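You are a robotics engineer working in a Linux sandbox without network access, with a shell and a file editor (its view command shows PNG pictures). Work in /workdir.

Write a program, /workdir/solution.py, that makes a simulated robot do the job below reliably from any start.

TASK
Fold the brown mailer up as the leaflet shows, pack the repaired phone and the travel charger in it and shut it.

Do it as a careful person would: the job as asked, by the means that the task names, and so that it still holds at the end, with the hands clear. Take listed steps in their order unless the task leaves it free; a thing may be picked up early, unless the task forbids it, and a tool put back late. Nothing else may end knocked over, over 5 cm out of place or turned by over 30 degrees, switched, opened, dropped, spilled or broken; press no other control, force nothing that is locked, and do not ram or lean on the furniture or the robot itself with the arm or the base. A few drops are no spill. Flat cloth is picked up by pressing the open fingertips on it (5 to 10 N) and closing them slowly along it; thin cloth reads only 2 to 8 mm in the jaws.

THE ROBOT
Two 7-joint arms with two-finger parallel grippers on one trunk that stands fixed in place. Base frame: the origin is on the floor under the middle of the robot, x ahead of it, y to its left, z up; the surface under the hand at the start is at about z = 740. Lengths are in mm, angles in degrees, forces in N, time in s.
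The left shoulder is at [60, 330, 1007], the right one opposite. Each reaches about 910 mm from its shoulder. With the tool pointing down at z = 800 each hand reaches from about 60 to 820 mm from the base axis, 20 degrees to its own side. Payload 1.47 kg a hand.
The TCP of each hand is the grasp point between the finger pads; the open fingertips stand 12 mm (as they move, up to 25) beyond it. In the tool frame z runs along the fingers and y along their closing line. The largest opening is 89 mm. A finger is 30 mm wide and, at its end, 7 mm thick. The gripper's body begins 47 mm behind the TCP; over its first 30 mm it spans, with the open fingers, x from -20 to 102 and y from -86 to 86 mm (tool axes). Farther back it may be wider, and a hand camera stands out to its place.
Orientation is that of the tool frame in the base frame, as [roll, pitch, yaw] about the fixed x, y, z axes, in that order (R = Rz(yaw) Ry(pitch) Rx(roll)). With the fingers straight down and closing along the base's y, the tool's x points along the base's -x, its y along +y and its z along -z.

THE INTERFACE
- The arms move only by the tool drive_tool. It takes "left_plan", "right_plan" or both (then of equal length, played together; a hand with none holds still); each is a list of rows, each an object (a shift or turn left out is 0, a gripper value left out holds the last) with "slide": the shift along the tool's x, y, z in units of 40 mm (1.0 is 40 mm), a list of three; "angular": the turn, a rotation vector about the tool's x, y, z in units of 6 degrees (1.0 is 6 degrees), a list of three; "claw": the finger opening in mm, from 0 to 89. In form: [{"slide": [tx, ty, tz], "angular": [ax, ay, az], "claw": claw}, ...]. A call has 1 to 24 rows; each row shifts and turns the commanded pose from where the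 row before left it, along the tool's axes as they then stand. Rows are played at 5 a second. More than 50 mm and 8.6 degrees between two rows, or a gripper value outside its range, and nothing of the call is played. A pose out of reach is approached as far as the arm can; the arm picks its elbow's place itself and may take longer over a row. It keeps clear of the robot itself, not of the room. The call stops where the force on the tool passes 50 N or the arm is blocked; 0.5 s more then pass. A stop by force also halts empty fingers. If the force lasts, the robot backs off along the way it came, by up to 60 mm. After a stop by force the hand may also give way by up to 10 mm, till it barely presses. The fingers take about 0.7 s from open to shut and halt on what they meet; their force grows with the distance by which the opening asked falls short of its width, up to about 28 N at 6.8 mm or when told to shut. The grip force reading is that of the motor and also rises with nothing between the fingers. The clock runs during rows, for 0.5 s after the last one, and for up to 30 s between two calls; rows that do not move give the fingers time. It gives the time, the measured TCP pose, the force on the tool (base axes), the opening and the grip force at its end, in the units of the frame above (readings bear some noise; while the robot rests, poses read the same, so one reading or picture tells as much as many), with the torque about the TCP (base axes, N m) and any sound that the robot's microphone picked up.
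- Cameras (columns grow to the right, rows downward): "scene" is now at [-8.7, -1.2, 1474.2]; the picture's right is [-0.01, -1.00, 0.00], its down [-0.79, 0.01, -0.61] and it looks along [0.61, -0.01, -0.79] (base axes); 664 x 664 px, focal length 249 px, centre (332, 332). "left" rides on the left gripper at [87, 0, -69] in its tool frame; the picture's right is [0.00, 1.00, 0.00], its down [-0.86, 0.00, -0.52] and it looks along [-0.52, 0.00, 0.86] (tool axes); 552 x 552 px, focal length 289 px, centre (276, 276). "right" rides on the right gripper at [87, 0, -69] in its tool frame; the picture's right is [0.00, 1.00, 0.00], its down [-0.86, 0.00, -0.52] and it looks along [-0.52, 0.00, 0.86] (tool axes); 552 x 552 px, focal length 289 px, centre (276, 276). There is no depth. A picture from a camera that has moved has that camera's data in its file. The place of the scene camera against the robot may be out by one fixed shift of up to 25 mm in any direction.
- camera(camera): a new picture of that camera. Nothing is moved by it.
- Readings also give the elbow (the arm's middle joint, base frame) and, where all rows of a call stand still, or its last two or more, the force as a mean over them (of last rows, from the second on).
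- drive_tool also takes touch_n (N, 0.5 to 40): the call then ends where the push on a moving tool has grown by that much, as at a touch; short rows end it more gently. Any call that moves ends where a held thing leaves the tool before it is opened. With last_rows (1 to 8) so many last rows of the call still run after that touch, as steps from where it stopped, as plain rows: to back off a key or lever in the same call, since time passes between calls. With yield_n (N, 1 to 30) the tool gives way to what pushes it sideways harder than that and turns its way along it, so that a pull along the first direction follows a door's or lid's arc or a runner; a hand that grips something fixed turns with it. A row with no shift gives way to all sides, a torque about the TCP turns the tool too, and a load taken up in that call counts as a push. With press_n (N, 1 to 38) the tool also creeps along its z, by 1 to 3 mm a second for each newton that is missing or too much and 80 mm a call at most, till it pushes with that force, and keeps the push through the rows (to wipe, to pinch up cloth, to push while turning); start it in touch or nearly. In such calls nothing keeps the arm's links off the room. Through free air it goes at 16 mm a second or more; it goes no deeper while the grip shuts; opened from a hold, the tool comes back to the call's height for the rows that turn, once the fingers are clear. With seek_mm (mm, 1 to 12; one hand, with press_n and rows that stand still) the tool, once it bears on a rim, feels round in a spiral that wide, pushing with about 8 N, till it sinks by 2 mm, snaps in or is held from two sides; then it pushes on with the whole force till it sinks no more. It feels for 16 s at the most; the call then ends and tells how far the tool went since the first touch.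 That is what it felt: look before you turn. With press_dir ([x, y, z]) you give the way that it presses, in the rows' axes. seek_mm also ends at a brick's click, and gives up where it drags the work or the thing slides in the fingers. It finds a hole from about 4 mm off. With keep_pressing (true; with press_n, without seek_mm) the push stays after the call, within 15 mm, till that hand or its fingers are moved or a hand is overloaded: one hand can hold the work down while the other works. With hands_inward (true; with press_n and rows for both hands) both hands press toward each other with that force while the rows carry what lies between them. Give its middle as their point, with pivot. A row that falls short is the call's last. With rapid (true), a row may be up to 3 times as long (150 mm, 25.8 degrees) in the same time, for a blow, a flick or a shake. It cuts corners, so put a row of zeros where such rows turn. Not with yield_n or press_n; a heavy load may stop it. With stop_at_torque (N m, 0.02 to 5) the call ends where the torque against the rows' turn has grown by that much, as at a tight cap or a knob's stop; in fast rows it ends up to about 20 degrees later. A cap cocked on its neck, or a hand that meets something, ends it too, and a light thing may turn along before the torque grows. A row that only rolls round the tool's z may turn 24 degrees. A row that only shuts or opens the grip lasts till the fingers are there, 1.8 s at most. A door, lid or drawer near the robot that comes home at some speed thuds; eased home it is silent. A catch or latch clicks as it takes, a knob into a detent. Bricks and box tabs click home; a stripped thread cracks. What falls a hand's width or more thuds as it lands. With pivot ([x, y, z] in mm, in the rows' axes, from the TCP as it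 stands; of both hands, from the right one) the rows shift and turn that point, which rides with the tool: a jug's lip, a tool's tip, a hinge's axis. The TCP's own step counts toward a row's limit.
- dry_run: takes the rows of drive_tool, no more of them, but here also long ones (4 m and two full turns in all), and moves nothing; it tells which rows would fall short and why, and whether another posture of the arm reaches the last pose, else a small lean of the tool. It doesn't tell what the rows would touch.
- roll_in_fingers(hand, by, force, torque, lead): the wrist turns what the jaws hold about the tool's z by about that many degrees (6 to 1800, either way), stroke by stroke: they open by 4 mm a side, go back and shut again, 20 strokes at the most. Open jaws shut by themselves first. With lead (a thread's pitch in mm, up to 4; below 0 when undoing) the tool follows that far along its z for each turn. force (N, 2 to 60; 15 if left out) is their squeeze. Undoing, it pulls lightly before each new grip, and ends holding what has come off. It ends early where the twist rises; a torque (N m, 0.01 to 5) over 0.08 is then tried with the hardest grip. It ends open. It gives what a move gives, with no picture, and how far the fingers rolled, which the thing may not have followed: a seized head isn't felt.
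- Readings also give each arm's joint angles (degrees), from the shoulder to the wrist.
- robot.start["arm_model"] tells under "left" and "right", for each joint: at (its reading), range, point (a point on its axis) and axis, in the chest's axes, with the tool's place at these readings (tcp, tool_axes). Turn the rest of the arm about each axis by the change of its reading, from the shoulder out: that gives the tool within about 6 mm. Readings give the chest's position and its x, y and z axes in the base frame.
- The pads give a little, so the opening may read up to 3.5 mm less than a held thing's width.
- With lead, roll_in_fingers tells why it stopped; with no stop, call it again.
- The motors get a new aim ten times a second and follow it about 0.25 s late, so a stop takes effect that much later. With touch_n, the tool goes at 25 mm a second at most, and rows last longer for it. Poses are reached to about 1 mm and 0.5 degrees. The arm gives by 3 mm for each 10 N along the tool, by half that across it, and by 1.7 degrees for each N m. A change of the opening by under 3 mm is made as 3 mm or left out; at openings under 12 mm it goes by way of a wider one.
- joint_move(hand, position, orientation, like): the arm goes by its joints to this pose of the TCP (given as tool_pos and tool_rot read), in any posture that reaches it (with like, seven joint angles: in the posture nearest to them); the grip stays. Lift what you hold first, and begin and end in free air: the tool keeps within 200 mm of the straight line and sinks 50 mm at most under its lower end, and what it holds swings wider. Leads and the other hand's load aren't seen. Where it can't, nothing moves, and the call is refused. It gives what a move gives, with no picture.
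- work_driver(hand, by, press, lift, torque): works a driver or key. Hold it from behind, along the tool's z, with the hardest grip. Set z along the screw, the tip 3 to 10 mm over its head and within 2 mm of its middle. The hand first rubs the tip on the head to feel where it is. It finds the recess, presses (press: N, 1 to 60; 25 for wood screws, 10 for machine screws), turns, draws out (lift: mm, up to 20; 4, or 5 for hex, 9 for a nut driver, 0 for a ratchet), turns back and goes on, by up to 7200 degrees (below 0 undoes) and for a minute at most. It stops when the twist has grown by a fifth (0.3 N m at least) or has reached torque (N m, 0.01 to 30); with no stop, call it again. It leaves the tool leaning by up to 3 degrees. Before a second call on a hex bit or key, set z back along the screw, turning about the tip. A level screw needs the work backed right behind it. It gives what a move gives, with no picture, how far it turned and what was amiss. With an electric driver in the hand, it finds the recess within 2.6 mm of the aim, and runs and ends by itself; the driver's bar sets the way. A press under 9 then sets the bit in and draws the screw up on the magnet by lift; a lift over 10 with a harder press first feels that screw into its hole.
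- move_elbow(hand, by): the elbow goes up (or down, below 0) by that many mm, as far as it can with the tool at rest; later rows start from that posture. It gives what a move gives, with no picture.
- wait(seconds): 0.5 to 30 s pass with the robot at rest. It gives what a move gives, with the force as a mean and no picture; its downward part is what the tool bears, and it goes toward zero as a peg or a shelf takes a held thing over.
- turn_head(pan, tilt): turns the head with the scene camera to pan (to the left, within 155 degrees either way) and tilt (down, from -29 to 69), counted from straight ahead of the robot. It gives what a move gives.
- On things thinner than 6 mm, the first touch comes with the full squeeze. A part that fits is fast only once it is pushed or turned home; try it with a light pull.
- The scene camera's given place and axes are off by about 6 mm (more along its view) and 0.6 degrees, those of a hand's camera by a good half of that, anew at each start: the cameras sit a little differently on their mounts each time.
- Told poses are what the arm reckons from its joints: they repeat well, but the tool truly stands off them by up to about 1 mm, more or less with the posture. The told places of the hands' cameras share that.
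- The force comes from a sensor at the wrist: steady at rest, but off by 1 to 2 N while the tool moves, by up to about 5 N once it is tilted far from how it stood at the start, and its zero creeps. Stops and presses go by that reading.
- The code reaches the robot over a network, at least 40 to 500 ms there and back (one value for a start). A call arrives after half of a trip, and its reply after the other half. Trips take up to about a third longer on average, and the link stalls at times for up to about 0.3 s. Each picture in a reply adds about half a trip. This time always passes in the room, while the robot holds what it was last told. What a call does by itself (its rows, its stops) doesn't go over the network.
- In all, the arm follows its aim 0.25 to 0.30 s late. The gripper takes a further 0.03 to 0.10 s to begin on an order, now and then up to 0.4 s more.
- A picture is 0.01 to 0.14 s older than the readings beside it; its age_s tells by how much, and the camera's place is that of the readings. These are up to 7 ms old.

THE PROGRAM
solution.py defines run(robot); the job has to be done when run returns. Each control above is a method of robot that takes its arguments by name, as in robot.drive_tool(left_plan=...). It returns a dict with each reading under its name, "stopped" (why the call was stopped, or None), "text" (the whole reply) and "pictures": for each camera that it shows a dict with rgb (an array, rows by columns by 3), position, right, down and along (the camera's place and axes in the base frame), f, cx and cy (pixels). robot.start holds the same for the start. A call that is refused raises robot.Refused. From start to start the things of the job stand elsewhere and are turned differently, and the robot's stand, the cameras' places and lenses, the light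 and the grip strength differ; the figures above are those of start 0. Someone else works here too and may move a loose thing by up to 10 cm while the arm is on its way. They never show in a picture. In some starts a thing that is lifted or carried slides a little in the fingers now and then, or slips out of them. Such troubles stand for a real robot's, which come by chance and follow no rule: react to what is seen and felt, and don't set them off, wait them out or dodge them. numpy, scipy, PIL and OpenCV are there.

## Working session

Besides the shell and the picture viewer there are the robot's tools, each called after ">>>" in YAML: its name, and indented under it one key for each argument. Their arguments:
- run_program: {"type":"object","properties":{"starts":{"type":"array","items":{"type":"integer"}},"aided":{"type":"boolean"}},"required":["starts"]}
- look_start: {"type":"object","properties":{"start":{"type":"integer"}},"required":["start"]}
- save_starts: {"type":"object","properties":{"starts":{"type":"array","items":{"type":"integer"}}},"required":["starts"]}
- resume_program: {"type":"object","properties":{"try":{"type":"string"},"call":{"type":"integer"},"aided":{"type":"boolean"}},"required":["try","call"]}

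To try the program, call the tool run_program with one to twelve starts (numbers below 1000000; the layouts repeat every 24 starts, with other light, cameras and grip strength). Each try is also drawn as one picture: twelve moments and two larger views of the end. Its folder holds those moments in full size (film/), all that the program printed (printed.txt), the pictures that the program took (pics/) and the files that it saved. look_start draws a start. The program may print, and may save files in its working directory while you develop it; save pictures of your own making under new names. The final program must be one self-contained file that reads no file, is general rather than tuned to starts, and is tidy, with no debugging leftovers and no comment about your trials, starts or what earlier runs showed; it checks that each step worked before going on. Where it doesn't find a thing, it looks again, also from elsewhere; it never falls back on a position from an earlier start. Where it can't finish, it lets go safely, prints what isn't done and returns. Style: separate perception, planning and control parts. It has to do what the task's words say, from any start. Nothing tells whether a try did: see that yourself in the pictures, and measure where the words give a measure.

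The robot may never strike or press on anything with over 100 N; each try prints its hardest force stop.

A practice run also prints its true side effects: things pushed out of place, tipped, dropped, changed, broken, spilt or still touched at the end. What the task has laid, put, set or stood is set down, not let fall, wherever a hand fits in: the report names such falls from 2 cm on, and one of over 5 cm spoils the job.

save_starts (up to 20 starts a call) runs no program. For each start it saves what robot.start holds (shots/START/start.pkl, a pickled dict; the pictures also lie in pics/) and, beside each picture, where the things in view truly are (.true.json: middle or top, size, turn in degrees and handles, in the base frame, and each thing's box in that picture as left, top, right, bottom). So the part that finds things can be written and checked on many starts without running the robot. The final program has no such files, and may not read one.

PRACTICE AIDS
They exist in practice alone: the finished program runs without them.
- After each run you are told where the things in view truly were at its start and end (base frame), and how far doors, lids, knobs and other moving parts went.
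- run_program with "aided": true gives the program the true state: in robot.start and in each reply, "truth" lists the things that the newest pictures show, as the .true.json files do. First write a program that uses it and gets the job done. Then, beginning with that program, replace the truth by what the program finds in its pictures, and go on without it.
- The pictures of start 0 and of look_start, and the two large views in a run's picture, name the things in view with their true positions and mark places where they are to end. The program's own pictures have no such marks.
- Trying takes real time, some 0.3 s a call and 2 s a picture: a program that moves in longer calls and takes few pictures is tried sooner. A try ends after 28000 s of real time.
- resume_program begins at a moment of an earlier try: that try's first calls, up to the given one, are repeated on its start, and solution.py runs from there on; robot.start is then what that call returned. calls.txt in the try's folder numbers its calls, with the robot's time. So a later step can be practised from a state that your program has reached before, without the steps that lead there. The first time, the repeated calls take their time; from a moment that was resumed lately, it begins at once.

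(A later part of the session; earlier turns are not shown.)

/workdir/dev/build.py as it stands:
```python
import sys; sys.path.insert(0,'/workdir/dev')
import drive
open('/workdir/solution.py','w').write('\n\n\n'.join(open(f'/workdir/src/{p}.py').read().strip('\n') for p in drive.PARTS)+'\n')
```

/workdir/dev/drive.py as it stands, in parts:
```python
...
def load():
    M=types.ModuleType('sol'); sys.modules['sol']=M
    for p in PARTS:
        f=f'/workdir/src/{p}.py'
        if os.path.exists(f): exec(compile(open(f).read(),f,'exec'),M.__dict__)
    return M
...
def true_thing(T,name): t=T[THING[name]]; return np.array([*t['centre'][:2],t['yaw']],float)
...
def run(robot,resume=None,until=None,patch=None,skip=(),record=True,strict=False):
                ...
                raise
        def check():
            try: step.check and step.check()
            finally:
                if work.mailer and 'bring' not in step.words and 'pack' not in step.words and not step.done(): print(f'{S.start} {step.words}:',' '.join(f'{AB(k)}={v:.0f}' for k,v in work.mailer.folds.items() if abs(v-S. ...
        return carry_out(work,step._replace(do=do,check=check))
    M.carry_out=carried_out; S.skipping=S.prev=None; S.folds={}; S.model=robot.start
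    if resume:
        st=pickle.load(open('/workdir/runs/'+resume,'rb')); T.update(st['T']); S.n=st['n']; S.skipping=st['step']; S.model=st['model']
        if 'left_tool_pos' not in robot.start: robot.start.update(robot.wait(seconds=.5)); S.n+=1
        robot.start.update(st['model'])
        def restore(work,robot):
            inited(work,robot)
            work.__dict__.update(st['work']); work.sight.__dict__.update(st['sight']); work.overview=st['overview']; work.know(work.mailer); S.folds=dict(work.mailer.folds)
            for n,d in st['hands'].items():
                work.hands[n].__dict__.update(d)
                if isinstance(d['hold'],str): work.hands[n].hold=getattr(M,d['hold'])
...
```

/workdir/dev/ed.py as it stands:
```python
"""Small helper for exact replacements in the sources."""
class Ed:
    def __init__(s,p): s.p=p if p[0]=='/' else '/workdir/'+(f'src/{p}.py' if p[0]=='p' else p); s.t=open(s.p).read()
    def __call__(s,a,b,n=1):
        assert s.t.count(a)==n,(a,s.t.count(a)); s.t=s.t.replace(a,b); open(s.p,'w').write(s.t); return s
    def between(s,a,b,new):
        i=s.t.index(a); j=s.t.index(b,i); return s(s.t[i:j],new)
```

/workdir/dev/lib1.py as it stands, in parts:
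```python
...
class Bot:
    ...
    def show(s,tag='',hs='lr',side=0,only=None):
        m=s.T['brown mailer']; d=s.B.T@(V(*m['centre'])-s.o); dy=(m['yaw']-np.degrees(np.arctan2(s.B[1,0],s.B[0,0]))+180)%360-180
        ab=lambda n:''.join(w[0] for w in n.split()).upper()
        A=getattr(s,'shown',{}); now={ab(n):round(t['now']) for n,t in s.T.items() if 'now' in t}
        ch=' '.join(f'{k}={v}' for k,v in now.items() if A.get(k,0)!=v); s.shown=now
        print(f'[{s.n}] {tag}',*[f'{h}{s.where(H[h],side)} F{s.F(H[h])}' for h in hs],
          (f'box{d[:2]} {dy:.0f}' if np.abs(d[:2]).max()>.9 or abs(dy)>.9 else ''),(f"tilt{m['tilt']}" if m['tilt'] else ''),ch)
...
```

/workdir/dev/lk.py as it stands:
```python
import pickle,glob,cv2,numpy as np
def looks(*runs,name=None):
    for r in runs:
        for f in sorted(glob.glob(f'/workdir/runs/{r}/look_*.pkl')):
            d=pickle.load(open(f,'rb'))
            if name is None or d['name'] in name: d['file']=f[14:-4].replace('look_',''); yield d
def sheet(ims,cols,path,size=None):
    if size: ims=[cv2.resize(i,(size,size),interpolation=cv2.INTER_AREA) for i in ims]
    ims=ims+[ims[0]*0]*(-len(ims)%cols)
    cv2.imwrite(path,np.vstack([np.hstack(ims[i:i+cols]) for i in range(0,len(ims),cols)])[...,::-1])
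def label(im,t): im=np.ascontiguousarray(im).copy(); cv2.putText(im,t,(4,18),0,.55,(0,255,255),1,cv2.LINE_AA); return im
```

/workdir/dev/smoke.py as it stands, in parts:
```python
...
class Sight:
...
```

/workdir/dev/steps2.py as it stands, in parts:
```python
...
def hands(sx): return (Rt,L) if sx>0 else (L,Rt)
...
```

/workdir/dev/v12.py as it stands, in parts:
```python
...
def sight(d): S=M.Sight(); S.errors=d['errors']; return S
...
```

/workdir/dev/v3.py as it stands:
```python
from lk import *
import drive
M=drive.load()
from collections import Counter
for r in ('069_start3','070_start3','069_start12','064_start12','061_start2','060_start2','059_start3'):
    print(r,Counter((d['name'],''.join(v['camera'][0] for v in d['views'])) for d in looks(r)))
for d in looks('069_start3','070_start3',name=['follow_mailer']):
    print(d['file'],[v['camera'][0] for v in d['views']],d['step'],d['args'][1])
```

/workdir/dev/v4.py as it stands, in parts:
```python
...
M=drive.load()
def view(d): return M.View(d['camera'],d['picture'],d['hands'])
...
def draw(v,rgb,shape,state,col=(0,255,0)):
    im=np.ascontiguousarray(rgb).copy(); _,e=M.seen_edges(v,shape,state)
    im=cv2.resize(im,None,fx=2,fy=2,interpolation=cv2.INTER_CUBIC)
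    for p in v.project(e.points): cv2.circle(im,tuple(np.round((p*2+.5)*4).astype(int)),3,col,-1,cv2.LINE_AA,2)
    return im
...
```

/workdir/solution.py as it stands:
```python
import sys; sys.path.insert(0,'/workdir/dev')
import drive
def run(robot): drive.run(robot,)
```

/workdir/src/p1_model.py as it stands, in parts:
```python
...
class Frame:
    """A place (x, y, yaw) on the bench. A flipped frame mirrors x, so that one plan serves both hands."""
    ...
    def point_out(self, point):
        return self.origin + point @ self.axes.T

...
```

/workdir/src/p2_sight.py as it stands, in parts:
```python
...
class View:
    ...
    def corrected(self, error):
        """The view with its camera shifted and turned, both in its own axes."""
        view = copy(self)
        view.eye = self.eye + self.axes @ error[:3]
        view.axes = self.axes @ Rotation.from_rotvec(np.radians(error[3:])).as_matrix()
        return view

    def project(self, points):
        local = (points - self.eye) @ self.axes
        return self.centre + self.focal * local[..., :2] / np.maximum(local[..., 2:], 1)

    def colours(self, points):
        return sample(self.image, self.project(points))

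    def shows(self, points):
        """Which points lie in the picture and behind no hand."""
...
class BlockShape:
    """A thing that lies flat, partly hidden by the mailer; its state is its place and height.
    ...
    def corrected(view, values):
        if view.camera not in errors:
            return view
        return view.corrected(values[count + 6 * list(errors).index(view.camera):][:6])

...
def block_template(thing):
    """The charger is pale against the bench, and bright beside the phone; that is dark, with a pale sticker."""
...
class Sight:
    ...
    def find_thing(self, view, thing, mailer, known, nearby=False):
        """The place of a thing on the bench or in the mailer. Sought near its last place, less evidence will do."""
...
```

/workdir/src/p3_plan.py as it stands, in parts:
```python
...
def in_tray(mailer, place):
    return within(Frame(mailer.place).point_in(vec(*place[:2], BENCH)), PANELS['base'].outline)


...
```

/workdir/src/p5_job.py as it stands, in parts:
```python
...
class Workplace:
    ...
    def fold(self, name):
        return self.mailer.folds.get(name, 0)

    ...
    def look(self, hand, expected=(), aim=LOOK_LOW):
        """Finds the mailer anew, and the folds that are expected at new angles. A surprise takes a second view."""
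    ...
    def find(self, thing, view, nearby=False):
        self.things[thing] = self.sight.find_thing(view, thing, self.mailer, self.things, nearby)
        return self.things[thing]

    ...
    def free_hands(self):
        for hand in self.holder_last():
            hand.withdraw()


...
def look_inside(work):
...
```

>>> run_program:
  starts: [257,259,4,3,9,18]
  aided: true

```text
start 257: the program ran to its end; ended at 1729 s after 778 calls; force stops 0; side effects: none; picture: runs/080_start257/film.png
truly, at the start (base frame, mm): brown mailer middle [631.0, 375.0, 741.0], turned 51.0 degrees; repaired phone middle [668.0, -3.0, 748.0], turned -71.0 degrees; brown mailer inside top [628.0, 377.0, 743.0], turned 51.0 degrees; travel charger middle [791.0, -143.0, 750.0], turned -4.0 degrees; brown mailer left back ear middle [489.0, 336.0, 741.0], turned to 0.0 degrees (shut 90.0, open 0.0); brown mailer left lid wing middle [428.0, 399.0, 741.0], turned to 0.0 degrees (shut 90.0, open 0.0); brown mailer back wall middle [563.0, 430.0, 741.0], turned to -0.0 degrees (shut 90.0, open 0.0); brown mailer lid middle [497.0, 483.0, 741.0], turned to -0.0 degrees (shut 90.0, open 0.0); brown mailer left outer wall middle [550.0, 274.0, 741.0], turned to -0.0 degrees (shut 90.0, open 0.0); brown mailer left wall top middle [528.0, 248.0, 741.0], turned to 0.0 degrees (shut 90.0, open 0.0); brown mailer left inner wall middle [507.0, 222.0, 741.0], turned to 0.0 degrees (shut 90.0, open 0.0); brown mailer tuck flap middle [434.0, 535.0, 741.0], turned to -0.0 degrees (shut 90.0, open 0.0); brown mailer right lid wing middle [566.0, 569.0, 741.0], turned to 0.0 degrees (shut 90.0, open 0.0); brown mailer left front ear middle [622.0, 227.0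, 741.0], turned to -0.0 degrees (shut 90.0, open 0.0); brown mailer right back ear middle [640.0, 522.0, 741.0], turned to 0.0 degrees (shut 90.0, open 0.0); brown mailer front wall middle [698.0, 320.0, 741.0], turned to 0.0 degrees (shut 90.0, open 0.0)
truly, at the end (base frame, mm): brown mailer right wall top middle [462.0, -99.0, 803.0], turned to 80.6 degrees (shut 90.0, open 0.0); brown mailer right outer wall middle [462.0, -102.0, 772.0], turned to 89.6 degrees (shut 90.0, open 0.0); brown mailer right inner wall middle [462.0, -95.0, 774.0], turned to 98.6 degrees (shut 90.0, open 0.0); brown mailer left wall top middle [464.0, 91.0, 803.0], turned to 80.3 degrees (shut 90.0, open 0.0); brown mailer left outer wall middle [464.0, 95.0, 772.0], turned to 89.6 degrees (shut 90.0, open 0.0); brown mailer left inner wall middle [464.0, 88.0, 774.0], turned to 98.9 degrees (shut 90.0, open 0.0); brown mailer lid middle [464.0, -4.0, 800.0], turned to 91.0 degrees (shut 90.0, open 0.0); brown mailer front wall middle [406.0, -3.0, 772.0], turned to 89.2 degrees (shut 90.0, open 0.0); key sheet middle [633.0, 700.0, 756.0], turned -93.0 degrees
truly, parts that move: brown mailer left back ear turns from 90 (shut) to 0 (open) degrees: 0 at the start, -4.9 to 142.4 on the way, 89.5 at the end; brown mailer left lid wing turns from 90 (shut) to 0 (open) degrees: 0 at the start, 0 to 146.9 on the way, 89 at the end; brown mailer back wall turns from 90 (shut) to 0 (open) degrees: -0 at the start, -0 to 102.9 on the way, 91.2 at the end; brown mailer lid turns from 90 (shut) to 0 (open) degrees: -0 at the start, -72.5 to 91.2 on the way, 91 at the end; brown mailer left outer wall turns from 90 (shut) to 0 (open) degrees: -0 at the start, -0 to 90.3 on the way, 89.6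 at the end; brown mailer left wall top turns from 90 (shut) to 0 (open) degrees: 0 at the start, -0.1 to 99.4 on the way, 80.3 at the end; brown mailer left inner wall turns from 90 (shut) to 0 (open) degrees: 0 at the start, 0 to 106.1 on the way, 98.9 at the end; brown mailer tuck flap turns from 90 (shut) to 0 (open) degrees: -0 at the start, -0 to 142.5 on the way, 88.6 at the end
The mailer is packed and shut.
778 calls, 2956 s

start 259: the program ran to its end; ended at 1824 s after 953 calls; force stops 0; side effects: none; picture: runs/080_start259/film.png
truly, at the start (base frame, mm): brown mailer middle [571.0, 170.0, 741.0], turned -11.0 degrees; repaired phone middle [443.0, -127.0, 748.0], turned -176.0 degrees; brown mailer inside top [572.0, 174.0, 743.0], turned -11.0 degrees; travel charger middle [693.0, -82.0, 750.0], turned 12.0 degrees; brown mailer left outer wall middle [445.0, 196.0, 741.0], turned to -0.0 degrees (shut 90.0, open 0.0); brown mailer left back ear middle [471.0, 278.0, 741.0], turned to 0.0 degrees (shut 90.0, open 0.0); brown mailer left wall top middle [412.0, 202.0, 741.0], turned to 0.0 degrees (shut 90.0, open 0.0); brown mailer left inner wall middle [379.0, 209.0, 741.0], turned to 0.0 degrees (shut 90.0, open 0.0); brown mailer back wall middle [589.0, 256.0, 741.0], turned to -0.0 degrees (shut 90.0, open 0.0); brown mailer left front ear middle [437.0, 110.0, 741.0], turned to -0.0 degrees (shut 90.0, open 0.0); brown mailer left lid wing middle [498.0, 361.0, 741.0], turned to 0.0 degrees (shut 90.0, open 0.0); brown mailer front wall middle [554.0, 85.0, 741.0], turned to 0.0 degrees (shut 90.0, open 0.0); brown mailer lid middle [605.0, 339.0, 741.0], turned to -0.0 degrees (shut 90.0, open 0.0); brown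 mailer right back ear middle [706.0, 231.0, 741.0], turned to 0.0 degrees (shut 90.0, open 0.0); brown mailer right outer wall middle [698.0, 145.0, 741.0], turned to -0.0 degrees (shut 90.0, open 0.0); brown mailer tuck flap middle [621.0, 420.0, 741.0], turned to -0.0 degrees (shut 90.0, open 0.0)
truly, at the end (base frame, mm): brown mailer right wall top middle [434.0, -108.0, 803.0], turned to 80.4 degrees (shut 90.0, open 0.0); brown mailer right outer wall middle [434.0, -111.0, 772.0], turned to 89.6 degrees (shut 90.0, open 0.0); brown mailer right inner wall middle [434.0, -104.0, 774.0], turned to 98.8 degrees (shut 90.0, open 0.0); brown mailer left wall top middle [439.0, 82.0, 803.0], turned to 80.5 degrees (shut 90.0, open 0.0); brown mailer left outer wall middle [439.0, 86.0, 772.0], turned to 89.6 degrees (shut 90.0, open 0.0); brown mailer lid middle [437.0, -13.0, 800.0], turned to 91.0 degrees (shut 90.0, open 0.0); brown mailer left inner wall middle [439.0, 79.0, 774.0], turned to 98.7 degrees (shut 90.0, open 0.0); brown mailer front wall middle [380.0, -11.0, 772.0], turned to 89.2 degrees (shut 90.0, open 0.0); key sheet middle [583.0, 650.0, 756.0], turned -93.0 degrees
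truly, parts that move: brown mailer left outer wall turns from 90 (shut) to 0 (open) degrees: -0 at the start, -0 to 90.2 on the way, 89.6 at the end; brown mailer left back ear turns from 90 (shut) to 0 (open) degrees: 0 at the start, -4.8 to 141.3 on the way, 89.5 at the end; brown mailer left wall top turns from 90 (shut) to 0 (open) degrees: 0 at the start, -0.2 to 99.3 on the way, 80.5 at the end; brown mailer left inner wall turns from 90 (shut) to 0 (open) degrees: 0 at the start, 0 to 107.6 on the way, 98.7 at the end; brown mailer back wall turns from 90 (shut) to 0 (open) degrees: -0 at the start, -0 to 102.7 on the way, 91.2 at the end; brown mailer left front ear turns from 90 (shut) to 0 (open) degrees: -0 at the start, -10.8 to 146 on the way, 89.5 at the end; brown mailer left lid wing turns from 90 (shut) to 0 (open) degrees: 0 at the start, -0.2 to 145.1 on the way, 89 at the end; brown mailer front wall turns from 90 (shut) to 0 (open) degrees: 0 at the start, 0 to 140.1 on the way, 89.2 at the end
Trouble while trying to pack the phone and the charger: the charger is not to be seen.
Trouble while trying to pack the phone and the charger: the charger is not to be seen.
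Trouble while trying to pack the phone and the charger: the charger is not to be seen.
Trouble while trying to pack the phone and the charger: the charger is not to be seen.
Trouble while trying to pack the phone and the charger: the charger is not to be seen.
Trouble while trying to pack the phone and the charger: the charger is not to be seen.
Trouble while trying to pack the phone and the charger: the charger is not to be seen.
Trouble while trying to pack the phone and the charger: the charger is not to be seen.
Trouble while trying to pack the phone and the charger: the charger is not to be seen.
Trouble while trying to pack the phone and the charger: the charger is not to be seen.
Trouble while trying to pack the phone and the charger: the charger is not to be seen.
Trouble while trying to pack the phone and the charger: the charger is not to be seen.
Trouble while trying to pack the phone and the charger: the charger is not to be seen.
Trouble while trying to pack the phone and the charger: the charger is not to be seen.
The mailer is packed and shut.
953 calls, 2948 s

start 4: the program ran to its end; ended at 1543 s after 753 calls; force stops 0; side effects: none; picture: runs/080_start4/film.png
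truly, at the start (base frame, mm): brown mailer middle [612.0, 110.0, 741.0], turned 50.0 degrees; repaired phone middle [668.0, -153.0, 748.0], turned 25.0 degrees; brown mailer inside top [609.0, 113.0, 743.0], turned 50.0 degrees; travel charger middle [818.0, -129.0, 750.0], turned -115.0 degrees; brown mailer lid middle [481.0, 222.0, 741.0], turned to -0.0 degrees (shut 90.0, open 0.0); brown mailer back wall middle [546.0, 167.0, 741.0], turned to -0.0 degrees (shut 90.0, open 0.0); brown mailer tuck flap middle [419.0, 275.0, 741.0], turned to -0.0 degrees (shut 90.0, open 0.0); brown mailer right lid wing middle [552.0, 306.0, 741.0], turned to 0.0 degrees (shut 90.0, open 0.0); brown mailer left lid wing middle [410.0, 139.0, 741.0], turned to 0.0 degrees (shut 90.0, open 0.0); brown mailer right back ear middle [625.0, 257.0, 741.0], turned to 0.0 degrees (shut 90.0, open 0.0); brown mailer left back ear middle [469.0, 75.0, 741.0], turned to 0.0 degrees (shut 90.0, open 0.0); brown mailer left inner wall middle [485.0, -39.0, 741.0], turned to 0.0 degrees (shut 90.0, open 0.0); brown mailer left wall top middle [507.0, -14.0, 741.0], turned to 0.0 degrees (shut 90.0, open 0.0); brown mailer left outer wall middle [529.0, 12.0, 741.0], turned to -0.0 degrees (shut 90.0, open 0.0); brown mailer right outer wall middle [696.0, 209.0, 741.0], turned to -0.0 degrees (shut 90.0, open 0.0); brown mailer left front ear middle [600.0, -36.0, 741.0], turned to -0.0 degrees (shut 90.0, open 0.0)
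truly, at the end (base frame, mm): brown mailer right wall top middle [465.0, -104.0, 803.0], turned to 80.7 degrees (shut 90.0, open 0.0); brown mailer right outer wall middle [465.0, -107.0, 772.0], turned to 89.6 degrees (shut 90.0, open 0.0); brown mailer right inner wall middle [465.0, -100.0, 774.0], turned to 98.5 degrees (shut 90.0, open 0.0); brown mailer left wall top middle [468.0, 86.0, 803.0], turned to 80.4 degrees (shut 90.0, open 0.0); brown mailer left outer wall middle [468.0, 90.0, 772.0], turned to 89.6 degrees (shut 90.0, open 0.0); brown mailer left inner wall middle [467.0, 83.0, 774.0], turned to 98.8 degrees (shut 90.0, open 0.0); brown mailer lid middle [466.0, -9.0, 800.0], turned to 91.1 degrees (shut 90.0, open 0.0); brown mailer front wall middle [409.0, -8.0, 772.0], turned to 89.2 degrees (shut 90.0, open 0.0); key sheet middle [633.0, 600.0, 756.0], turned -93.0 degrees; display module middle [633.0, 692.0, 755.0], turned -87.0 degrees
truly, parts that move: brown mailer lid turns from 90 (shut) to 0 (open) degrees: -0 at the start, -72.2 to 91.2 on the way, 91.1 at the end; brown mailer back wall turns from 90 (shut) to 0 (open) degrees: -0 at the start, -0 to 103.2 on the way, 91.2 at the end; brown mailer tuck flap turns from 90 (shut) to 0 (open) degrees: -0 at the start, -0.3 to 142.6 on the way, 88.5 at the end; brown mailer right lid wing turns from 90 (shut) to 0 (open) degrees: 0 at the start, 0 to 148.1 on the way, 89 at the end; brown mailer left lid wing turns from 90 (shut) to 0 (open) degrees: 0 at the start, -0.3 to 153.5 on the way, 89.4 at the end; brown mailer right back ear turns from 90 (shut) to 0 (open) degrees: 0 at the start, -1.1 to 140.8 on the way, 89.5 at the end; brown mailer left back ear turns from 90 (shut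) to 0 (open) degrees: 0 at the start, -3.9 to 143 on the way, 89.5 at the end; brown mailer left inner wall turns from 90 (shut) to 0 (open) degrees: 0 at the start, 0 to 109.5 on the way, 98.8 at the end
The mailer is packed and shut.
753 calls, 2698 s

start 3: the program ran to its end; ended at 1648 s after 817 calls; force stops 0; side effects: none; picture: runs/080_start3/film.png
truly, at the start (base frame, mm): brown mailer middle [529.0, 218.0, 741.0], turned 60.0 degrees; repaired phone middle [509.0, -77.0, 748.0], turned -32.0 degrees; brown mailer inside top [526.0, 220.0, 743.0], turned 60.0 degrees; travel charger middle [723.0, 188.0, 750.0], turned 41.0 degrees; brown mailer right lid wing middle [434.0, 399.0, 741.0], turned to 0.0 degrees (shut 90.0, open 0.0); brown mailer right back ear middle [515.0, 364.0, 741.0], turned to 0.0 degrees (shut 90.0, open 0.0); brown mailer lid middle [380.0, 304.0, 741.0], turned to -0.0 degrees (shut 90.0, open 0.0); brown mailer back wall middle [454.0, 261.0, 741.0], turned to -0.0 degrees (shut 90.0, open 0.0); brown mailer tuck flap middle [309.0, 345.0, 741.0], turned to -0.0 degrees (shut 90.0, open 0.0); brown mailer right outer wall middle [594.0, 330.0, 741.0], turned to -0.0 degrees (shut 90.0, open 0.0); brown mailer right wall top middle [611.0, 359.0, 741.0], turned to 0.0 degrees (shut 90.0, open 0.0); brown mailer right inner wall middle [627.0, 388.0, 741.0], turned to 0.0 degrees (shut 90.0, open 0.0); brown mailer left inner wall middle [432.0, 48.0, 741.0], turned to 0.0 degrees (shut 90.0, open 0.0); brown mailer left lid wing middle [325.0, 209.0, 741.0], turned to 0.0 degrees (shut 90.0, open 0.0); brown mailer left wall top middle [448.0, 77.0, 741.0], turned to 0.0 degrees (shut 90.0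, open 0.0); brown mailer right front ear middle [663.0, 279.0, 741.0], turned to -0.0 degrees (shut 90.0, open 0.0)
truly, at the end (base frame, mm): brown mailer right wall top middle [434.0, -106.0, 803.0], turned to 79.6 degrees (shut 90.0, open 0.0); brown mailer right outer wall middle [434.0, -110.0, 772.0], turned to 89.6 degrees (shut 90.0, open 0.0); brown mailer right inner wall middle [434.0, -102.0, 774.0], turned to 99.7 degrees (shut 90.0, open 0.0); brown mailer left wall top middle [441.0, 84.0, 803.0], turned to 80.3 degrees (shut 90.0, open 0.0); brown mailer left outer wall middle [442.0, 87.0, 772.0], turned to 89.6 degrees (shut 90.0, open 0.0); brown mailer left inner wall middle [441.0, 80.0, 774.0], turned to 99.0 degrees (shut 90.0, open 0.0); brown mailer lid middle [438.0, -11.0, 800.0], turned to 90.9 degrees (shut 90.0, open 0.0); brown mailer front wall middle [381.0, -9.0, 772.0], turned to 89.2 degrees (shut 90.0, open 0.0); key sheet middle [533.0, 700.0, 756.0], turned -93.0 degrees
truly, parts that move: brown mailer right lid wing turns from 90 (shut) to 0 (open) degrees: 0 at the start, 0 to 147.4 on the way, 89 at the end; brown mailer right back ear turns from 90 (shut) to 0 (open) degrees: 0 at the start, -1 to 141.5 on the way, 89.5 at the end; brown mailer lid turns from 90 (shut) to 0 (open) degrees: -0 at the start, -72 to 91.2 on the way, 90.9 at the end; brown mailer back wall turns from 90 (shut) to 0 (open) degrees: -0 at the start, -0 to 102.9 on the way, 91.2 at the end; brown mailer tuck flap turns from 90 (shut) to 0 (open) degrees: -0 at the start, -0.6 to 142.3 on the way, 88.7 at the end; brown mailer right outer wall turns from 90 (shut) to 0 (open) degrees: -0 at the start, -0 to 90.4 on the way, 89.6 at the end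; brown mailer right wall top turns from 90 (shut) to 0 (open) degrees: 0 at the start, -0.1 to 85.4 on the way, 79.6 at the end; brown mailer right inner wall turns from 90 (shut) to 0 (open) degrees: 0 at the start, 0 to 109.2 on the way, 99.7 at the end
Trouble while trying to pack the phone and the charger: the load slipped from the fingers.
The mailer is packed and shut.
817 calls, 2891 s

start 9: the program ran to its end; ended at 1398 s after 698 calls; force stops 0; side effects: none; picture: runs/080_start9/film.png
truly, at the start (base frame, mm): brown mailer middle [566.0, 38.0, 741.0], turned -69.0 degrees; repaired phone middle [728.0, -282.0, 748.0], turned 112.0 degrees; brown mailer inside top [569.0, 40.0, 743.0], turned -69.0 degrees; travel charger middle [763.0, -177.0, 750.0], turned -32.0 degrees; brown mailer left front ear middle [443.0, 120.0, 741.0], turned to -0.0 degrees (shut 90.0, open 0.0); brown mailer left wall top middle [508.0, 191.0, 741.0], turned to 0.0 degrees (shut 90.0, open 0.0); brown mailer left inner wall middle [496.0, 222.0, 741.0], turned to 0.0 degrees (shut 90.0, open 0.0); brown mailer left outer wall middle [520.0, 159.0, 741.0], turned to -0.0 degrees (shut 90.0, open 0.0); brown mailer front wall middle [485.0, 8.0, 741.0], turned to 0.0 degrees (shut 90.0, open 0.0); brown mailer left back ear middle [603.0, 181.0, 741.0], turned to 0.0 degrees (shut 90.0, open 0.0); brown mailer right front ear middle [528.0, -104.0, 741.0], turned to -0.0 degrees (shut 90.0, open 0.0); brown mailer back wall middle [647.0, 69.0, 741.0], turned to -0.0 degrees (shut 90.0, open 0.0); brown mailer left lid wing middle [688.0, 202.0, 741.0], turned to 0.0 degrees (shut 90.0, open 0.0); brown mailer right inner wall middle [635.0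, -145.0, 741.0], turned to 0.0 degrees (shut 90.0, open 0.0); brown mailer right wall top middle [624.0, -114.0, 741.0], turned to 0.0 degrees (shut 90.0, open 0.0); brown mailer lid middle [727.0, 100.0, 741.0], turned to -0.0 degrees (shut 90.0, open 0.0)
truly, at the end (base frame, mm): brown mailer right wall top middle [441.0, -89.0, 803.0], turned to 80.7 degrees (shut 90.0, open 0.0); brown mailer right outer wall middle [441.0, -92.0, 772.0], turned to 89.6 degrees (shut 90.0, open 0.0); brown mailer right inner wall middle [441.0, -85.0, 774.0], turned to 98.5 degrees (shut 90.0, open 0.0); brown mailer left wall top middle [443.0, 102.0, 803.0], turned to 80.7 degrees (shut 90.0, open 0.0); brown mailer left outer wall middle [443.0, 105.0, 772.0], turned to 89.6 degrees (shut 90.0, open 0.0); key sheet middle [533.0, 550.0, 756.0], turned -93.0 degrees; brown mailer left inner wall middle [443.0, 98.0, 774.0], turned to 98.6 degrees (shut 90.0, open 0.0); brown mailer left lid wing middle [444.0, 94.0, 778.0], turned to 89.0 degrees (shut 90.0, open 0.0); brown mailer lid middle [443.0, 6.0, 800.0], turned to 91.1 degrees (shut 90.0, open 0.0); brown mailer front wall middle [385.0, 7.0, 772.0], turned to 89.2 degrees (shut 90.0, open 0.0); display module middle [533.0, 642.0, 755.0], turned -87.0 degrees; parts board middle [635.0, 590.0, 746.0], turned -90.0 degrees; white battery middle [731.0, 564.0, 756.0], turned -87.0 degrees
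truly, parts that move: brown mailer left front ear turns from 90 (shut) to 0 (open) degrees: -0 at the start, -11.6 to 147.8 on the way, 89.5 at the end; brown mailer left wall top turns from 90 (shut) to 0 (open) degrees: 0 at the start, -0.2 to 98.9 on the way, 80.7 at the end; brown mailer left inner wall turns from 90 (shut) to 0 (open) degrees: 0 at the start, 0 to 103.2 on the way, 98.6 at the end; brown mailer left outer wall turns from 90 (shut) to 0 (open) degrees: -0 at the start, -0 to 90 on the way, 89.6 at the end; brown mailer front wall turns from 90 (shut) to 0 (open) degrees: 0 at the start, 0 to 140.5 on the way, 89.2 at the end; brown mailer left back ear turns from 90 (shut) to 0 (open) degrees: 0 at the start, -5 to 144 on the way, 89.5 at the end; brown mailer right front ear turns from 90 (shut) to 0 (open) degrees: -0 at the start, -11.6 to 145 on the way, 89.5 at the end; brown mailer back wall turns from 90 (shut) to 0 (open) degrees: -0 at the start, -0 to 103 on the way, 91.2 at the end
Trouble while trying to pack the phone and the charger: the charger has been moved.
The mailer is packed and shut.
698 calls, 2467 s

start 18: the program ran to its end; ended at 1606 s after 764 calls; force stops 0; side effects: none; picture: runs/080_start18/film.png
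truly, at the start (base frame, mm): brown mailer middle [573.0, 185.0, 741.0], turned 62.0 degrees; repaired phone middle [702.0, -280.0, 748.0], turned -57.0 degrees; brown mailer inside top [569.0, 187.0, 743.0], turned 62.0 degrees; travel charger middle [662.0, -112.0, 750.0], turned 51.0 degrees; brown mailer back wall middle [496.0, 226.0, 741.0], turned to -0.0 degrees (shut 90.0, open 0.0); brown mailer lid middle [420.0, 266.0, 741.0], turned to -0.0 degrees (shut 90.0, open 0.0); brown mailer right back ear middle [553.0, 331.0, 741.0], turned to 0.0 degrees (shut 90.0, open 0.0); brown mailer left back ear middle [441.0, 120.0, 741.0], turned to 0.0 degrees (shut 90.0, open 0.0); brown mailer right lid wing middle [471.0, 363.0, 741.0], turned to 0.0 degrees (shut 90.0, open 0.0); brown mailer left lid wing middle [368.0, 170.0, 741.0], turned to 0.0 degrees (shut 90.0, open 0.0); brown mailer tuck flap middle [348.0, 305.0, 741.0], turned to -0.0 degrees (shut 90.0, open 0.0); brown mailer right outer wall middle [633.0, 299.0, 741.0], turned to -0.0 degrees (shut 90.0, open 0.0); brown mailer left outer wall middle [512.0, 71.0, 741.0], turned to -0.0 degrees (shut 90.0, open 0.0); brown mailer right wall top middle [649.0, 329.0, 741.0], turned to 0.0 degrees (shut 90.0, open 0.0); brown mailer front wall middle [649.0, 145.0, 741.0], turned to 0.0 degrees (shut 90.0, open 0.0); brown mailer left wall top middle [496.0, 41.0, 741.0], turned to 0.0 degrees (shut 90.0, open 0.0)
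truly, at the end (base frame, mm): brown mailer right wall top middle [430.0, -101.0, 803.0], turned to 81.0 degrees (shut 90.0, open 0.0); brown mailer right outer wall middle [430.0, -104.0, 772.0], turned to 89.6 degrees (shut 90.0, open 0.0); brown mailer right inner wall middle [430.0, -97.0, 774.0], turned to 98.2 degrees (shut 90.0, open 0.0); brown mailer left wall top middle [438.0, 89.0, 803.0], turned to 80.7 degrees (shut 90.0, open 0.0); brown mailer left outer wall middle [438.0, 92.0, 772.0], turned to 89.6 degrees (shut 90.0, open 0.0); brown mailer left inner wall middle [438.0, 85.0, 774.0], turned to 98.6 degrees (shut 90.0, open 0.0); key sheet middle [533.0, 550.0, 756.0], turned -93.0 degrees; brown mailer lid middle [434.0, -6.0, 800.0], turned to 91.2 degrees (shut 90.0, open 0.0); brown mailer front wall middle [377.0, -4.0, 772.0], turned to 89.3 degrees (shut 90.0, open 0.0); display module middle [533.0, 642.0, 755.0], turned -87.0 degrees; parts board middle [635.0, 590.0, 746.0], turned -90.0 degrees; white battery middle [731.0, 564.0, 756.0], turned -87.0 degrees
truly, parts that move: brown mailer back wall turns from 90 (shut) to 0 (open) degrees: -0 at the start, -0 to 102.6 on the way, 91.2 at the end; brown mailer lid turns from 90 (shut) to 0 (open) degrees: -0 at the start, -72.8 to 91.3 on the way, 91.2 at the end; brown mailer right back ear turns from 90 (shut) to 0 (open) degrees: 0 at the start, -1 to 144.4 on the way, 89.5 at the end; brown mailer left back ear turns from 90 (shut) to 0 (open) degrees: 0 at the start, -4.9 to 142.4 on the way, 89.5 at the end; brown mailer right lid wing turns from 90 (shut) to 0 (open) degrees: 0 at the start, 0 to 150 on the way, 89.4 at the end; brown mailer left lid wing turns from 90 (shut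) to 0 (open) degrees: 0 at the start, -0.3 to 147.5 on the way, 89 at the end; brown mailer tuck flap turns from 90 (shut) to 0 (open) degrees: -0 at the start, -0 to 142.4 on the way, 88.4 at the end; brown mailer right outer wall turns from 90 (shut) to 0 (open) degrees: -0 at the start, -0 to 90.4 on the way, 89.6 at the end
The mailer is packed and shut.
764 calls, 2822 s
```

```bash
cd /workdir; python dev/build.py; awk '/=== pack/{n++} n>=1' runs/080_start259/log.txt | grep -E "SEEN|TROUBLE|===" | cut -c1-150 | awk 'NR<26 || NR>100' | head -50
```

```text
=== pack the phone and the charger (resume at 615)
   SEEN 51 find_thing s phone [ 594.6 -240.4  183.8] ERR [-0.4  0.6 -0.2] sc0.96 cl0.87 (0.3s)
   SEEN 52 find_thing s charger [ 503.4 -298.6  188.1] ERR [-0.6  0.4 -2.9] sc0.96 cl0.67 (0.2s)
   SEEN 53 find_thing r phone [ 596.2 -241.6  183.8] ERR [ 1.2 -0.6 -0.2] sc1.00 cl0.69 (0.1s)
   SEEN 54 find_thing r phone [ 596.3 -241.9  183.8] ERR [ 1.3 -0.9 -0.2] sc1.00 cl0.76 (0.1s)
   SEEN 55 held_thing r phone [436.3   5.3 178.7] ERR [ 1.3 -0.7 -0.3] scnan cl0.55 (0.2s)
   SEEN 56 follow_mailer r [436.6 -18.6 -91.6] L=-45 ERR [ 1.6  0.6 -0.6]  scnan cl0.86 (5.8s)
   SEEN 57 find_thing r phone [435.8   3.4 178.2] ERR [-0.2 -1.6  0.2] sc1.00 cl0.82 (0.1s)
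=== pack the phone and the charger (resume at 649)
   SEEN 58 find_thing s charger [ 503.3 -298.7  188.2] ERR [-0.7  0.3 -2.8] sc0.97 cl0.67 (0.2s)
   SEEN 59 find_thing r charger [ 505.1 -300.   190.4] ERR [ 1.1 -1.  -0.6] sc1.00 cl0.78 (0.1s)
   SEEN 60 find_thing r charger None sc0.62 cl0.65 (0.1s)
   TROUBLE the charger is not to be seen
   SEEN 61 follow_mailer r [436.9 -18.4 -91.6] L=-45 ERR [ 1.4  0.9 -0.6]  scnan cl0.87 (5.7s)
   SEEN 62 find_thing r phone [436.1   3.7 178.2] ERR [ 0.1 -1.3  0.2] sc1.00 cl0.83 (0.1s)
=== pack the phone and the charger (resume at 666)
   SEEN 63 find_thing s charger [ 503.3 -298.7    8.1] ERR [-0.7  0.3 -2.9] sc0.97 cl0.67 (0.2s)
   SEEN 64 find_thing r charger [ 505.4 -299.7   10. ] ERR [ 1.4 -0.7 -1. ] sc1.00 cl0.79 (0.1s)
   SEEN 65 find_thing r charger None sc0.62 cl0.64 (0.0s)
   TROUBLE the charger is not to be seen
   SEEN 66 follow_mailer r [436.5 -18.5 -91.6] L=-45 ERR [ 1.5  0.5 -0.6]  scnan cl0.86 (5.4s)
   SEEN 67 find_thing r phone [435.7   3.6 178.2] ERR [-0.3 -1.4  0.2] sc1.00 cl0.82 (0.1s)
=== pack the phone and the charger (resume at 683)
   SEEN 68 find_thing s charger [ 503.4 -298.6    8.2] ERR [-0.6  0.4 -2.8] sc0.97 cl0.67 (0.2s)
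   SEEN 69 find_thing r charger [ 504.9 -299.7   10. ] ERR [ 0.9 -0.7 -1. ] sc1.00 cl0.79 (0.1s)
   SEEN 123 find_thing s charger [ 503.3 -298.7    8.1] ERR [-0.7  0.3 -2.9] sc0.96 cl0.67 (0.2s)
   SEEN 124 find_thing r charger [ 505.3 -300.4   10.3] ERR [ 1.3 -1.4 -0.7] sc1.00 cl0.78 (0.1s)
   SEEN 125 find_thing r charger None sc0.62 cl0.69 (0.0s)
   TROUBLE the charger is not to be seen
   SEEN 126 follow_mailer r [436.6 -18.3 -91.6] L=-46 ERR [ 1.3  0.6 -0.6]  scnan cl0.86 (5.7s)
   SEEN 127 find_thing r phone [435.8   3.6 178.2] ERR [-0.2 -1.4  0.2] sc1.00 cl0.82 (0.1s)
=== pack the phone and the charger (resume at 887)
   SEEN 128 find_thing s charger [ 503.4 -298.5  188.2] ERR [-0.6  0.5 -2.8] sc0.97 cl0.67 (0.2s)
   SEEN 129 find_thing r charger [ 504.9 -300.5  190.3] ERR [ 0.9 -1.5 -0.7] sc1.00 cl0.78 (0.1s)
   SEEN 130 find_thing r charger [ 513.7 -299.   191.1] ERR [9.7 0.  0.1] sc0.62 cl0.73 (0.1s)
   SEEN 131 held_thing r charger [433.3 -88.3 268.2] ERR [ 0.3 -1.3  0.2] scnan cl0.64 (0.1s)
   SEEN 132 follow_mailer r [436.8 -18.2 -91.6] L=-46 ERR [ 1.2  0.9 -0.6]  scnan cl0.87 (5.2s)
   SEEN 133 find_thing r phone [436.    4.  178.1] ERR [ 0.  -1.   0.1] sc0.89 cl0.83 (0.1s)
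   SEEN 134 find_thing r charger [434.3 -76.1 267.7] ERR [ 0.3 -0.1 -0.3] sc0.98 cl0.83 (0.1s)
=== shut the lid (resume at 912)
   SEEN 135 follow_mailer l [437.1 -11.4 -92. ] L=-44 ERR [-1.7  1.  -0. ]  scnan cl0.81 (5.5s)
   SEEN 136 follow_mailer l [437.1 -12.2 -91.9] L=88 T=86 ERR [-0.9  1.   0.1]  scnan cl0.72 (7.9s)
```

```bash
cd /workdir/dev; cat > v8.py <<'E'
from v4 import *
ims=[]
for f in sys.argv[1:]:
    d=pickle.load(open('/workdir/runs/'+f+'.pkl','rb')); S=M.Sight(); S.errors=d['errors']; v=S.corrected(view(d['views'][0])); m=M.Mailer(*d['args'][1][1:]); t={'phone':M.PHONE,'charger':M.CHARGER}[d['args'][0][1]]
    tr=drive.true_thing(d['views'][0]['truth'],t.name)
    im=draw(v,d['views'][0]['picture']['rgb'],M.BlockShape(t,m),np.r_[tr,0]); c=(v.project(np.r_[tr[:2],760])*2).astype(int)
    im=cv2.copyMakeBorder(im,300,300,300,300,0); ims.append(im[c[1]+60:c[1]+540,c[0]+60:c[0]+540])
    T=M.block_template(t); P=lambda p:M.Frame(tr).point_out(p+M.UP*t.size[2])
    print((v.colours(P(T.points-5*T.normals)[None])-v.colours(P(T.points+5*T.normals)[None]))[0].T.round(2).tolist().__repr__().replace('0000000','')[:0])
    np.set_printoptions(precision=2); print((v.colours(P(T.points-5*T.normals)[None])-v.colours(P(T.points+5*T.normals)[None]))[0].T, v.shows(P(T.points)).astype(int))
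sheet(ims,len(ims),'a.png')
E
python v8.py 080_start259/look_059 080_start259/look_060
```

```text
[[-0.07 -0.16  0.66  0.95  1.02  0.03  0.27  0.25  0.25  0.26  0.27  0.3  -0.13 -0.16 -0.01  0.19  0.23  0.27  0.28  0.25  0.28  0.17  0.04 -0.14]
 [-0.19 -0.15 -0.37 -0.45 -0.5  -0.3  -0.38 -0.37 -0.36 -0.42 -0.36 -0.33 -0.27 -0.29 -0.26 -0.25 -0.24 -0.24 -0.25 -0.28 -0.28 -0.27 -0.23 -0.22]] [1 1 1 1 1 1 1 1 1 1 1 1 1 1 1 1 1 1 1 1 1 1 1 1]

[[-0.68 -0.38  0.23  0.36  0.47 -0.58 -0.54 -0.46 -0.17  0.03  0.07  0.07 -0.01 -0.39 -0.47 -0.51  0.23  0.26 -0.03 -0.42 -0.74 -1.   -1.19 -1.25]
 [ 0.17  0.19 -0.2  -0.14 -0.22  0.08  0.04 -0.08 -0.28 -0.43 -0.41 -0.4  -0.31 -0.3  -0.33 -0.31 -0.27 -0.26 -0.23 -0.17 -0.13  0.01  0.14  0.12]] [1 1 1 1 1 1 1 1 1 1 1 1 1 1 1 1 1 1 1 1 1 1 1 1]
```

View /workdir/dev/a.png

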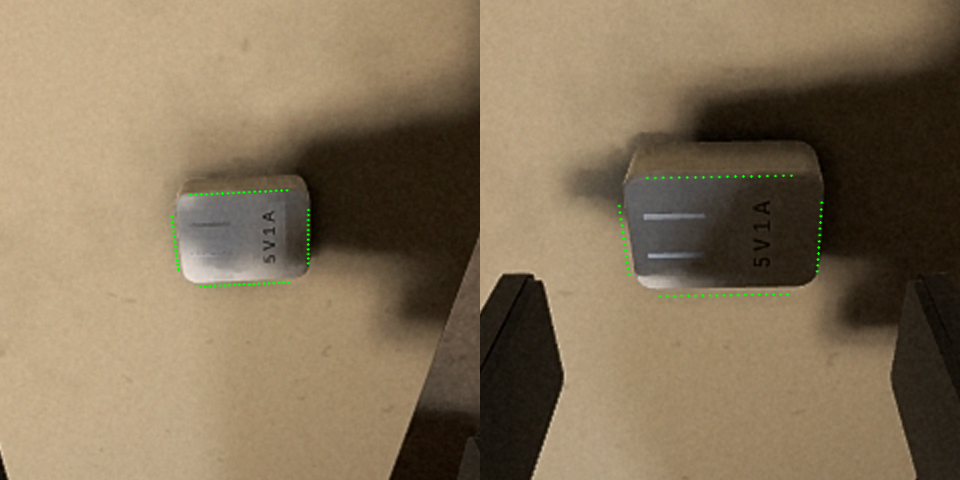

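```bash
cd /workdir/dev; python - <<'E'
from ed import Ed
j=Ed('p5_job')
j('''        place = work.find(thing, work.view(hand.name), nearby=True)
''','''        with suppress(Trouble):  # it may not show in the hand's own shadow, and then the fingers will tell
            work.find(thing, work.view(hand.name), nearby=True)
        place = work.things[thing]
''')
j('''        self.things[thing] = self.sight.find_thing(view, thing, self.mailer, self.things, nearby)
        return self.things[thing]
''','''        self.things[thing] = self.sight.find_thing(view, thing, self.mailer, self.things, nearby)
''')
j.between("def look_inside(work):","def is_shut",'''def look_inside(work):
    """Looks for the things that should be in the mailer, from both sides if one of them does not show."""
    due, work.boxed = {thing for thing, place in work.things.items() if in_tray(work.mailer, place)}, set()
    work.free_hands()
    for hand in work.hands.values():
        work.look(hand, {'lid': work.fold('lid')}, LOOK_HIGH)
        for thing in due - work.boxed:
            with suppress(Trouble):
                work.find(thing, work.close_view, nearby=True)
                work.boxed.add(thing)
        if work.boxed == due:
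            return


''')
j("                work.things[thing] = goal\n                work.boxed.add(thing)\n","                work.things[thing] = goal\n")
j("        work.boxed.discard(thing)\n","")
E
grep -n "boxed" ../src/p5_job.py; python smoke.py | tail -3; cd ..; for s in 257 4 3 9 18; do echo == $s; awk '/=== pack/{n++} n>=1' runs/080_start$s/log.txt | grep -E "TROUBLE|===|slip|left the tool|carry:" | cut -c1-140 | grep -E "TROUBLE|===|touch|left the" | head -14; done
```

```text
24:        self.things, self.boxed, self.charger_side = {}, set(), 1
125:        if thing not in work.boxed:
172:    boxed = in_tray(work.mailer, work.things[thing])
173:    for distance in (70 if boxed else 45, 0):
182:        around = grasp.opened(grasp.width + (8 if boxed else 20))
508:    if thing not in work.boxed:
531:    if not work.boxed:
540:    due, work.boxed = {thing for thing, place in work.things.items() if in_tray(work.mailer, place)}, set()
544:        for thing in due - work.boxed:
547:                work.boxed.add(thing)
548:        if work.boxed == due:
12 35 0 12   trouble in loosen the back wall : the finger did not find the edge of the card
53 54   trouble in loosen the front wall : the finger did not find the edge of the card
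42 19 43 38 17 71 61 38 43 35 34 40 = 647
== 257
=== pack the phone and the charger (resume at 655)
675 t1490 carry:224 drive r[ 519.7 -254.5    7.3] w52 F[-0.5 -0.3  1.1] charger=(522,-254,10,-2,t0) touch
=== pack the phone and the charger (resume at 682)
=== pack the phone and the charger (resume at 712)
=== shut the lid (resume at 738)
== 4
=== pack the phone and the charger (resume at 625)
646 t1312 carry:224 drive r[ 670.1 -314.7   11.6] w38 F[-0.1  0.2  0.7] charger=(672,-317,10,-121,t0) touch
=== pack the phone and the charger (resume at 655)
=== pack the phone and the charger (resume at 685)
=== shut the lid (resume at 713)
== 3
=== pack the phone and the charger (resume at 665)
685 t1378 carry:224 drive l[669.9 224.7   8.7] w52 F[-0.2  0.4  0.9] charger=(670,225,10,36,t0) touch
=== pack the phone and the charger (resume at 694)
   TROUBLE the load slipped from the fingers
=== pack the phone and the charger (resume at 721)
=== pack the phone and the charger (resume at 747)
=== shut the lid (resume at 775)
== 9
=== pack the phone and the charger (resume at 528)
548 t1109 carry:224 drive r[ 609.8 -255.5    8. ] w38 F[-0.2 -0.2  0.9] charger=(610,-255,10,-28,t0) touch
=== pack the phone and the charger (resume at 558)
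574 t1154 carry:224 drive r[ 670.1 -360.9    5. ] w49 F[0.2 0.3 1.1] phone=(670,-360,8,112,t0) touch
=== pack the phone and the charger (resume at 583)
=== pack the phone and the charger (resume at 614)
   TROUBLE the charger has been moved
=== pack the phone and the charger (resume at 631)
=== shut the lid (resume at 657)
== 18
=== pack the phone and the charger (resume at 637)
657 t1368 carry:224 drive r[ 669.8 -315.     4. ] w49 F[-0.2  0.1  1.1] phone=(669,-316,8,-55,t0) touch
=== pack the phone and the charger (resume at 667)
=== pack the phone and the charger (resume at 697)
=== shut the lid (resume at 723)
```

```bash
cd /workdir; python dev/build.py; awk 'length>120' solution.py; python - <<'E'
import ast,re
s=open('/workdir/solution.py').read(); t=ast.parse(s)
names=[n.name for n in ast.walk(t) if isinstance(n,(ast.FunctionDef,ast.ClassDef))]+[x.id for n in t.body if isinstance(n,ast.Assign) for g in n.targets for x in ast.walk(g) if isinstance(x,ast.Name)]+[a.asname or a.name for n in t.body if isinstance(n,(ast.Import,ast.ImportFrom)) for a in n.names]
print('unused:',[n for n in names if len(re.findall(r'\b'+n+r'\b',s))<2], 'open(' in s, len(s.splitlines()))
E
grep -n "#" solution.py | grep -v "====\|----"; cp solution.py keep/v3.py
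```

```text
unused: ['run'] False 1937
148:# The mailer's state: its place (x, y, yaw) and the angles of its folds.
151:# A thing to pack: its size, the axis by which it is held in the mailer, and its seat (x, y, yaw) there.
170:WIDE = 89  # the largest opening of the fingers
277:# Things are found by fitting their edges to the pictures. Colours are logarithms of lightness and warmth.
282:# Sample points on edges, each with the edge's direction and the outward normals of the two faces that meet there.
285:# Points on an outline with their normals, and the kinds of step in colour between that gap inside and outside of it.
729:# Plans for the mailer are for the right hand, in the mailer's frame; the left hand takes them mirrored.
904:# Plans for moving things about are in the base frame, with heights counted from the bench.
1042:GIVE = 0.55  # mm that the arm gives for each newton
1043:SWINGS, CARRY_SWINGS, ROLL_SWINGS = (0, 20, 40, 55, 70), (0, 30, 55), (55, 62, 70)  # how far the elbow may swing out
1464:        with suppress(Trouble):  # it may not show in the hand's own shadow, and then the fingers will tell
1495:            if height > 10:  # it stands on the edge of the other thing
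1730:    swing_back_wall(work, holder, 85)  # keeps the lid's wing behind the rising flap
1741:    swing_back_wall(work, holder, 90)  # lowers the back ear under the rolled wall
```

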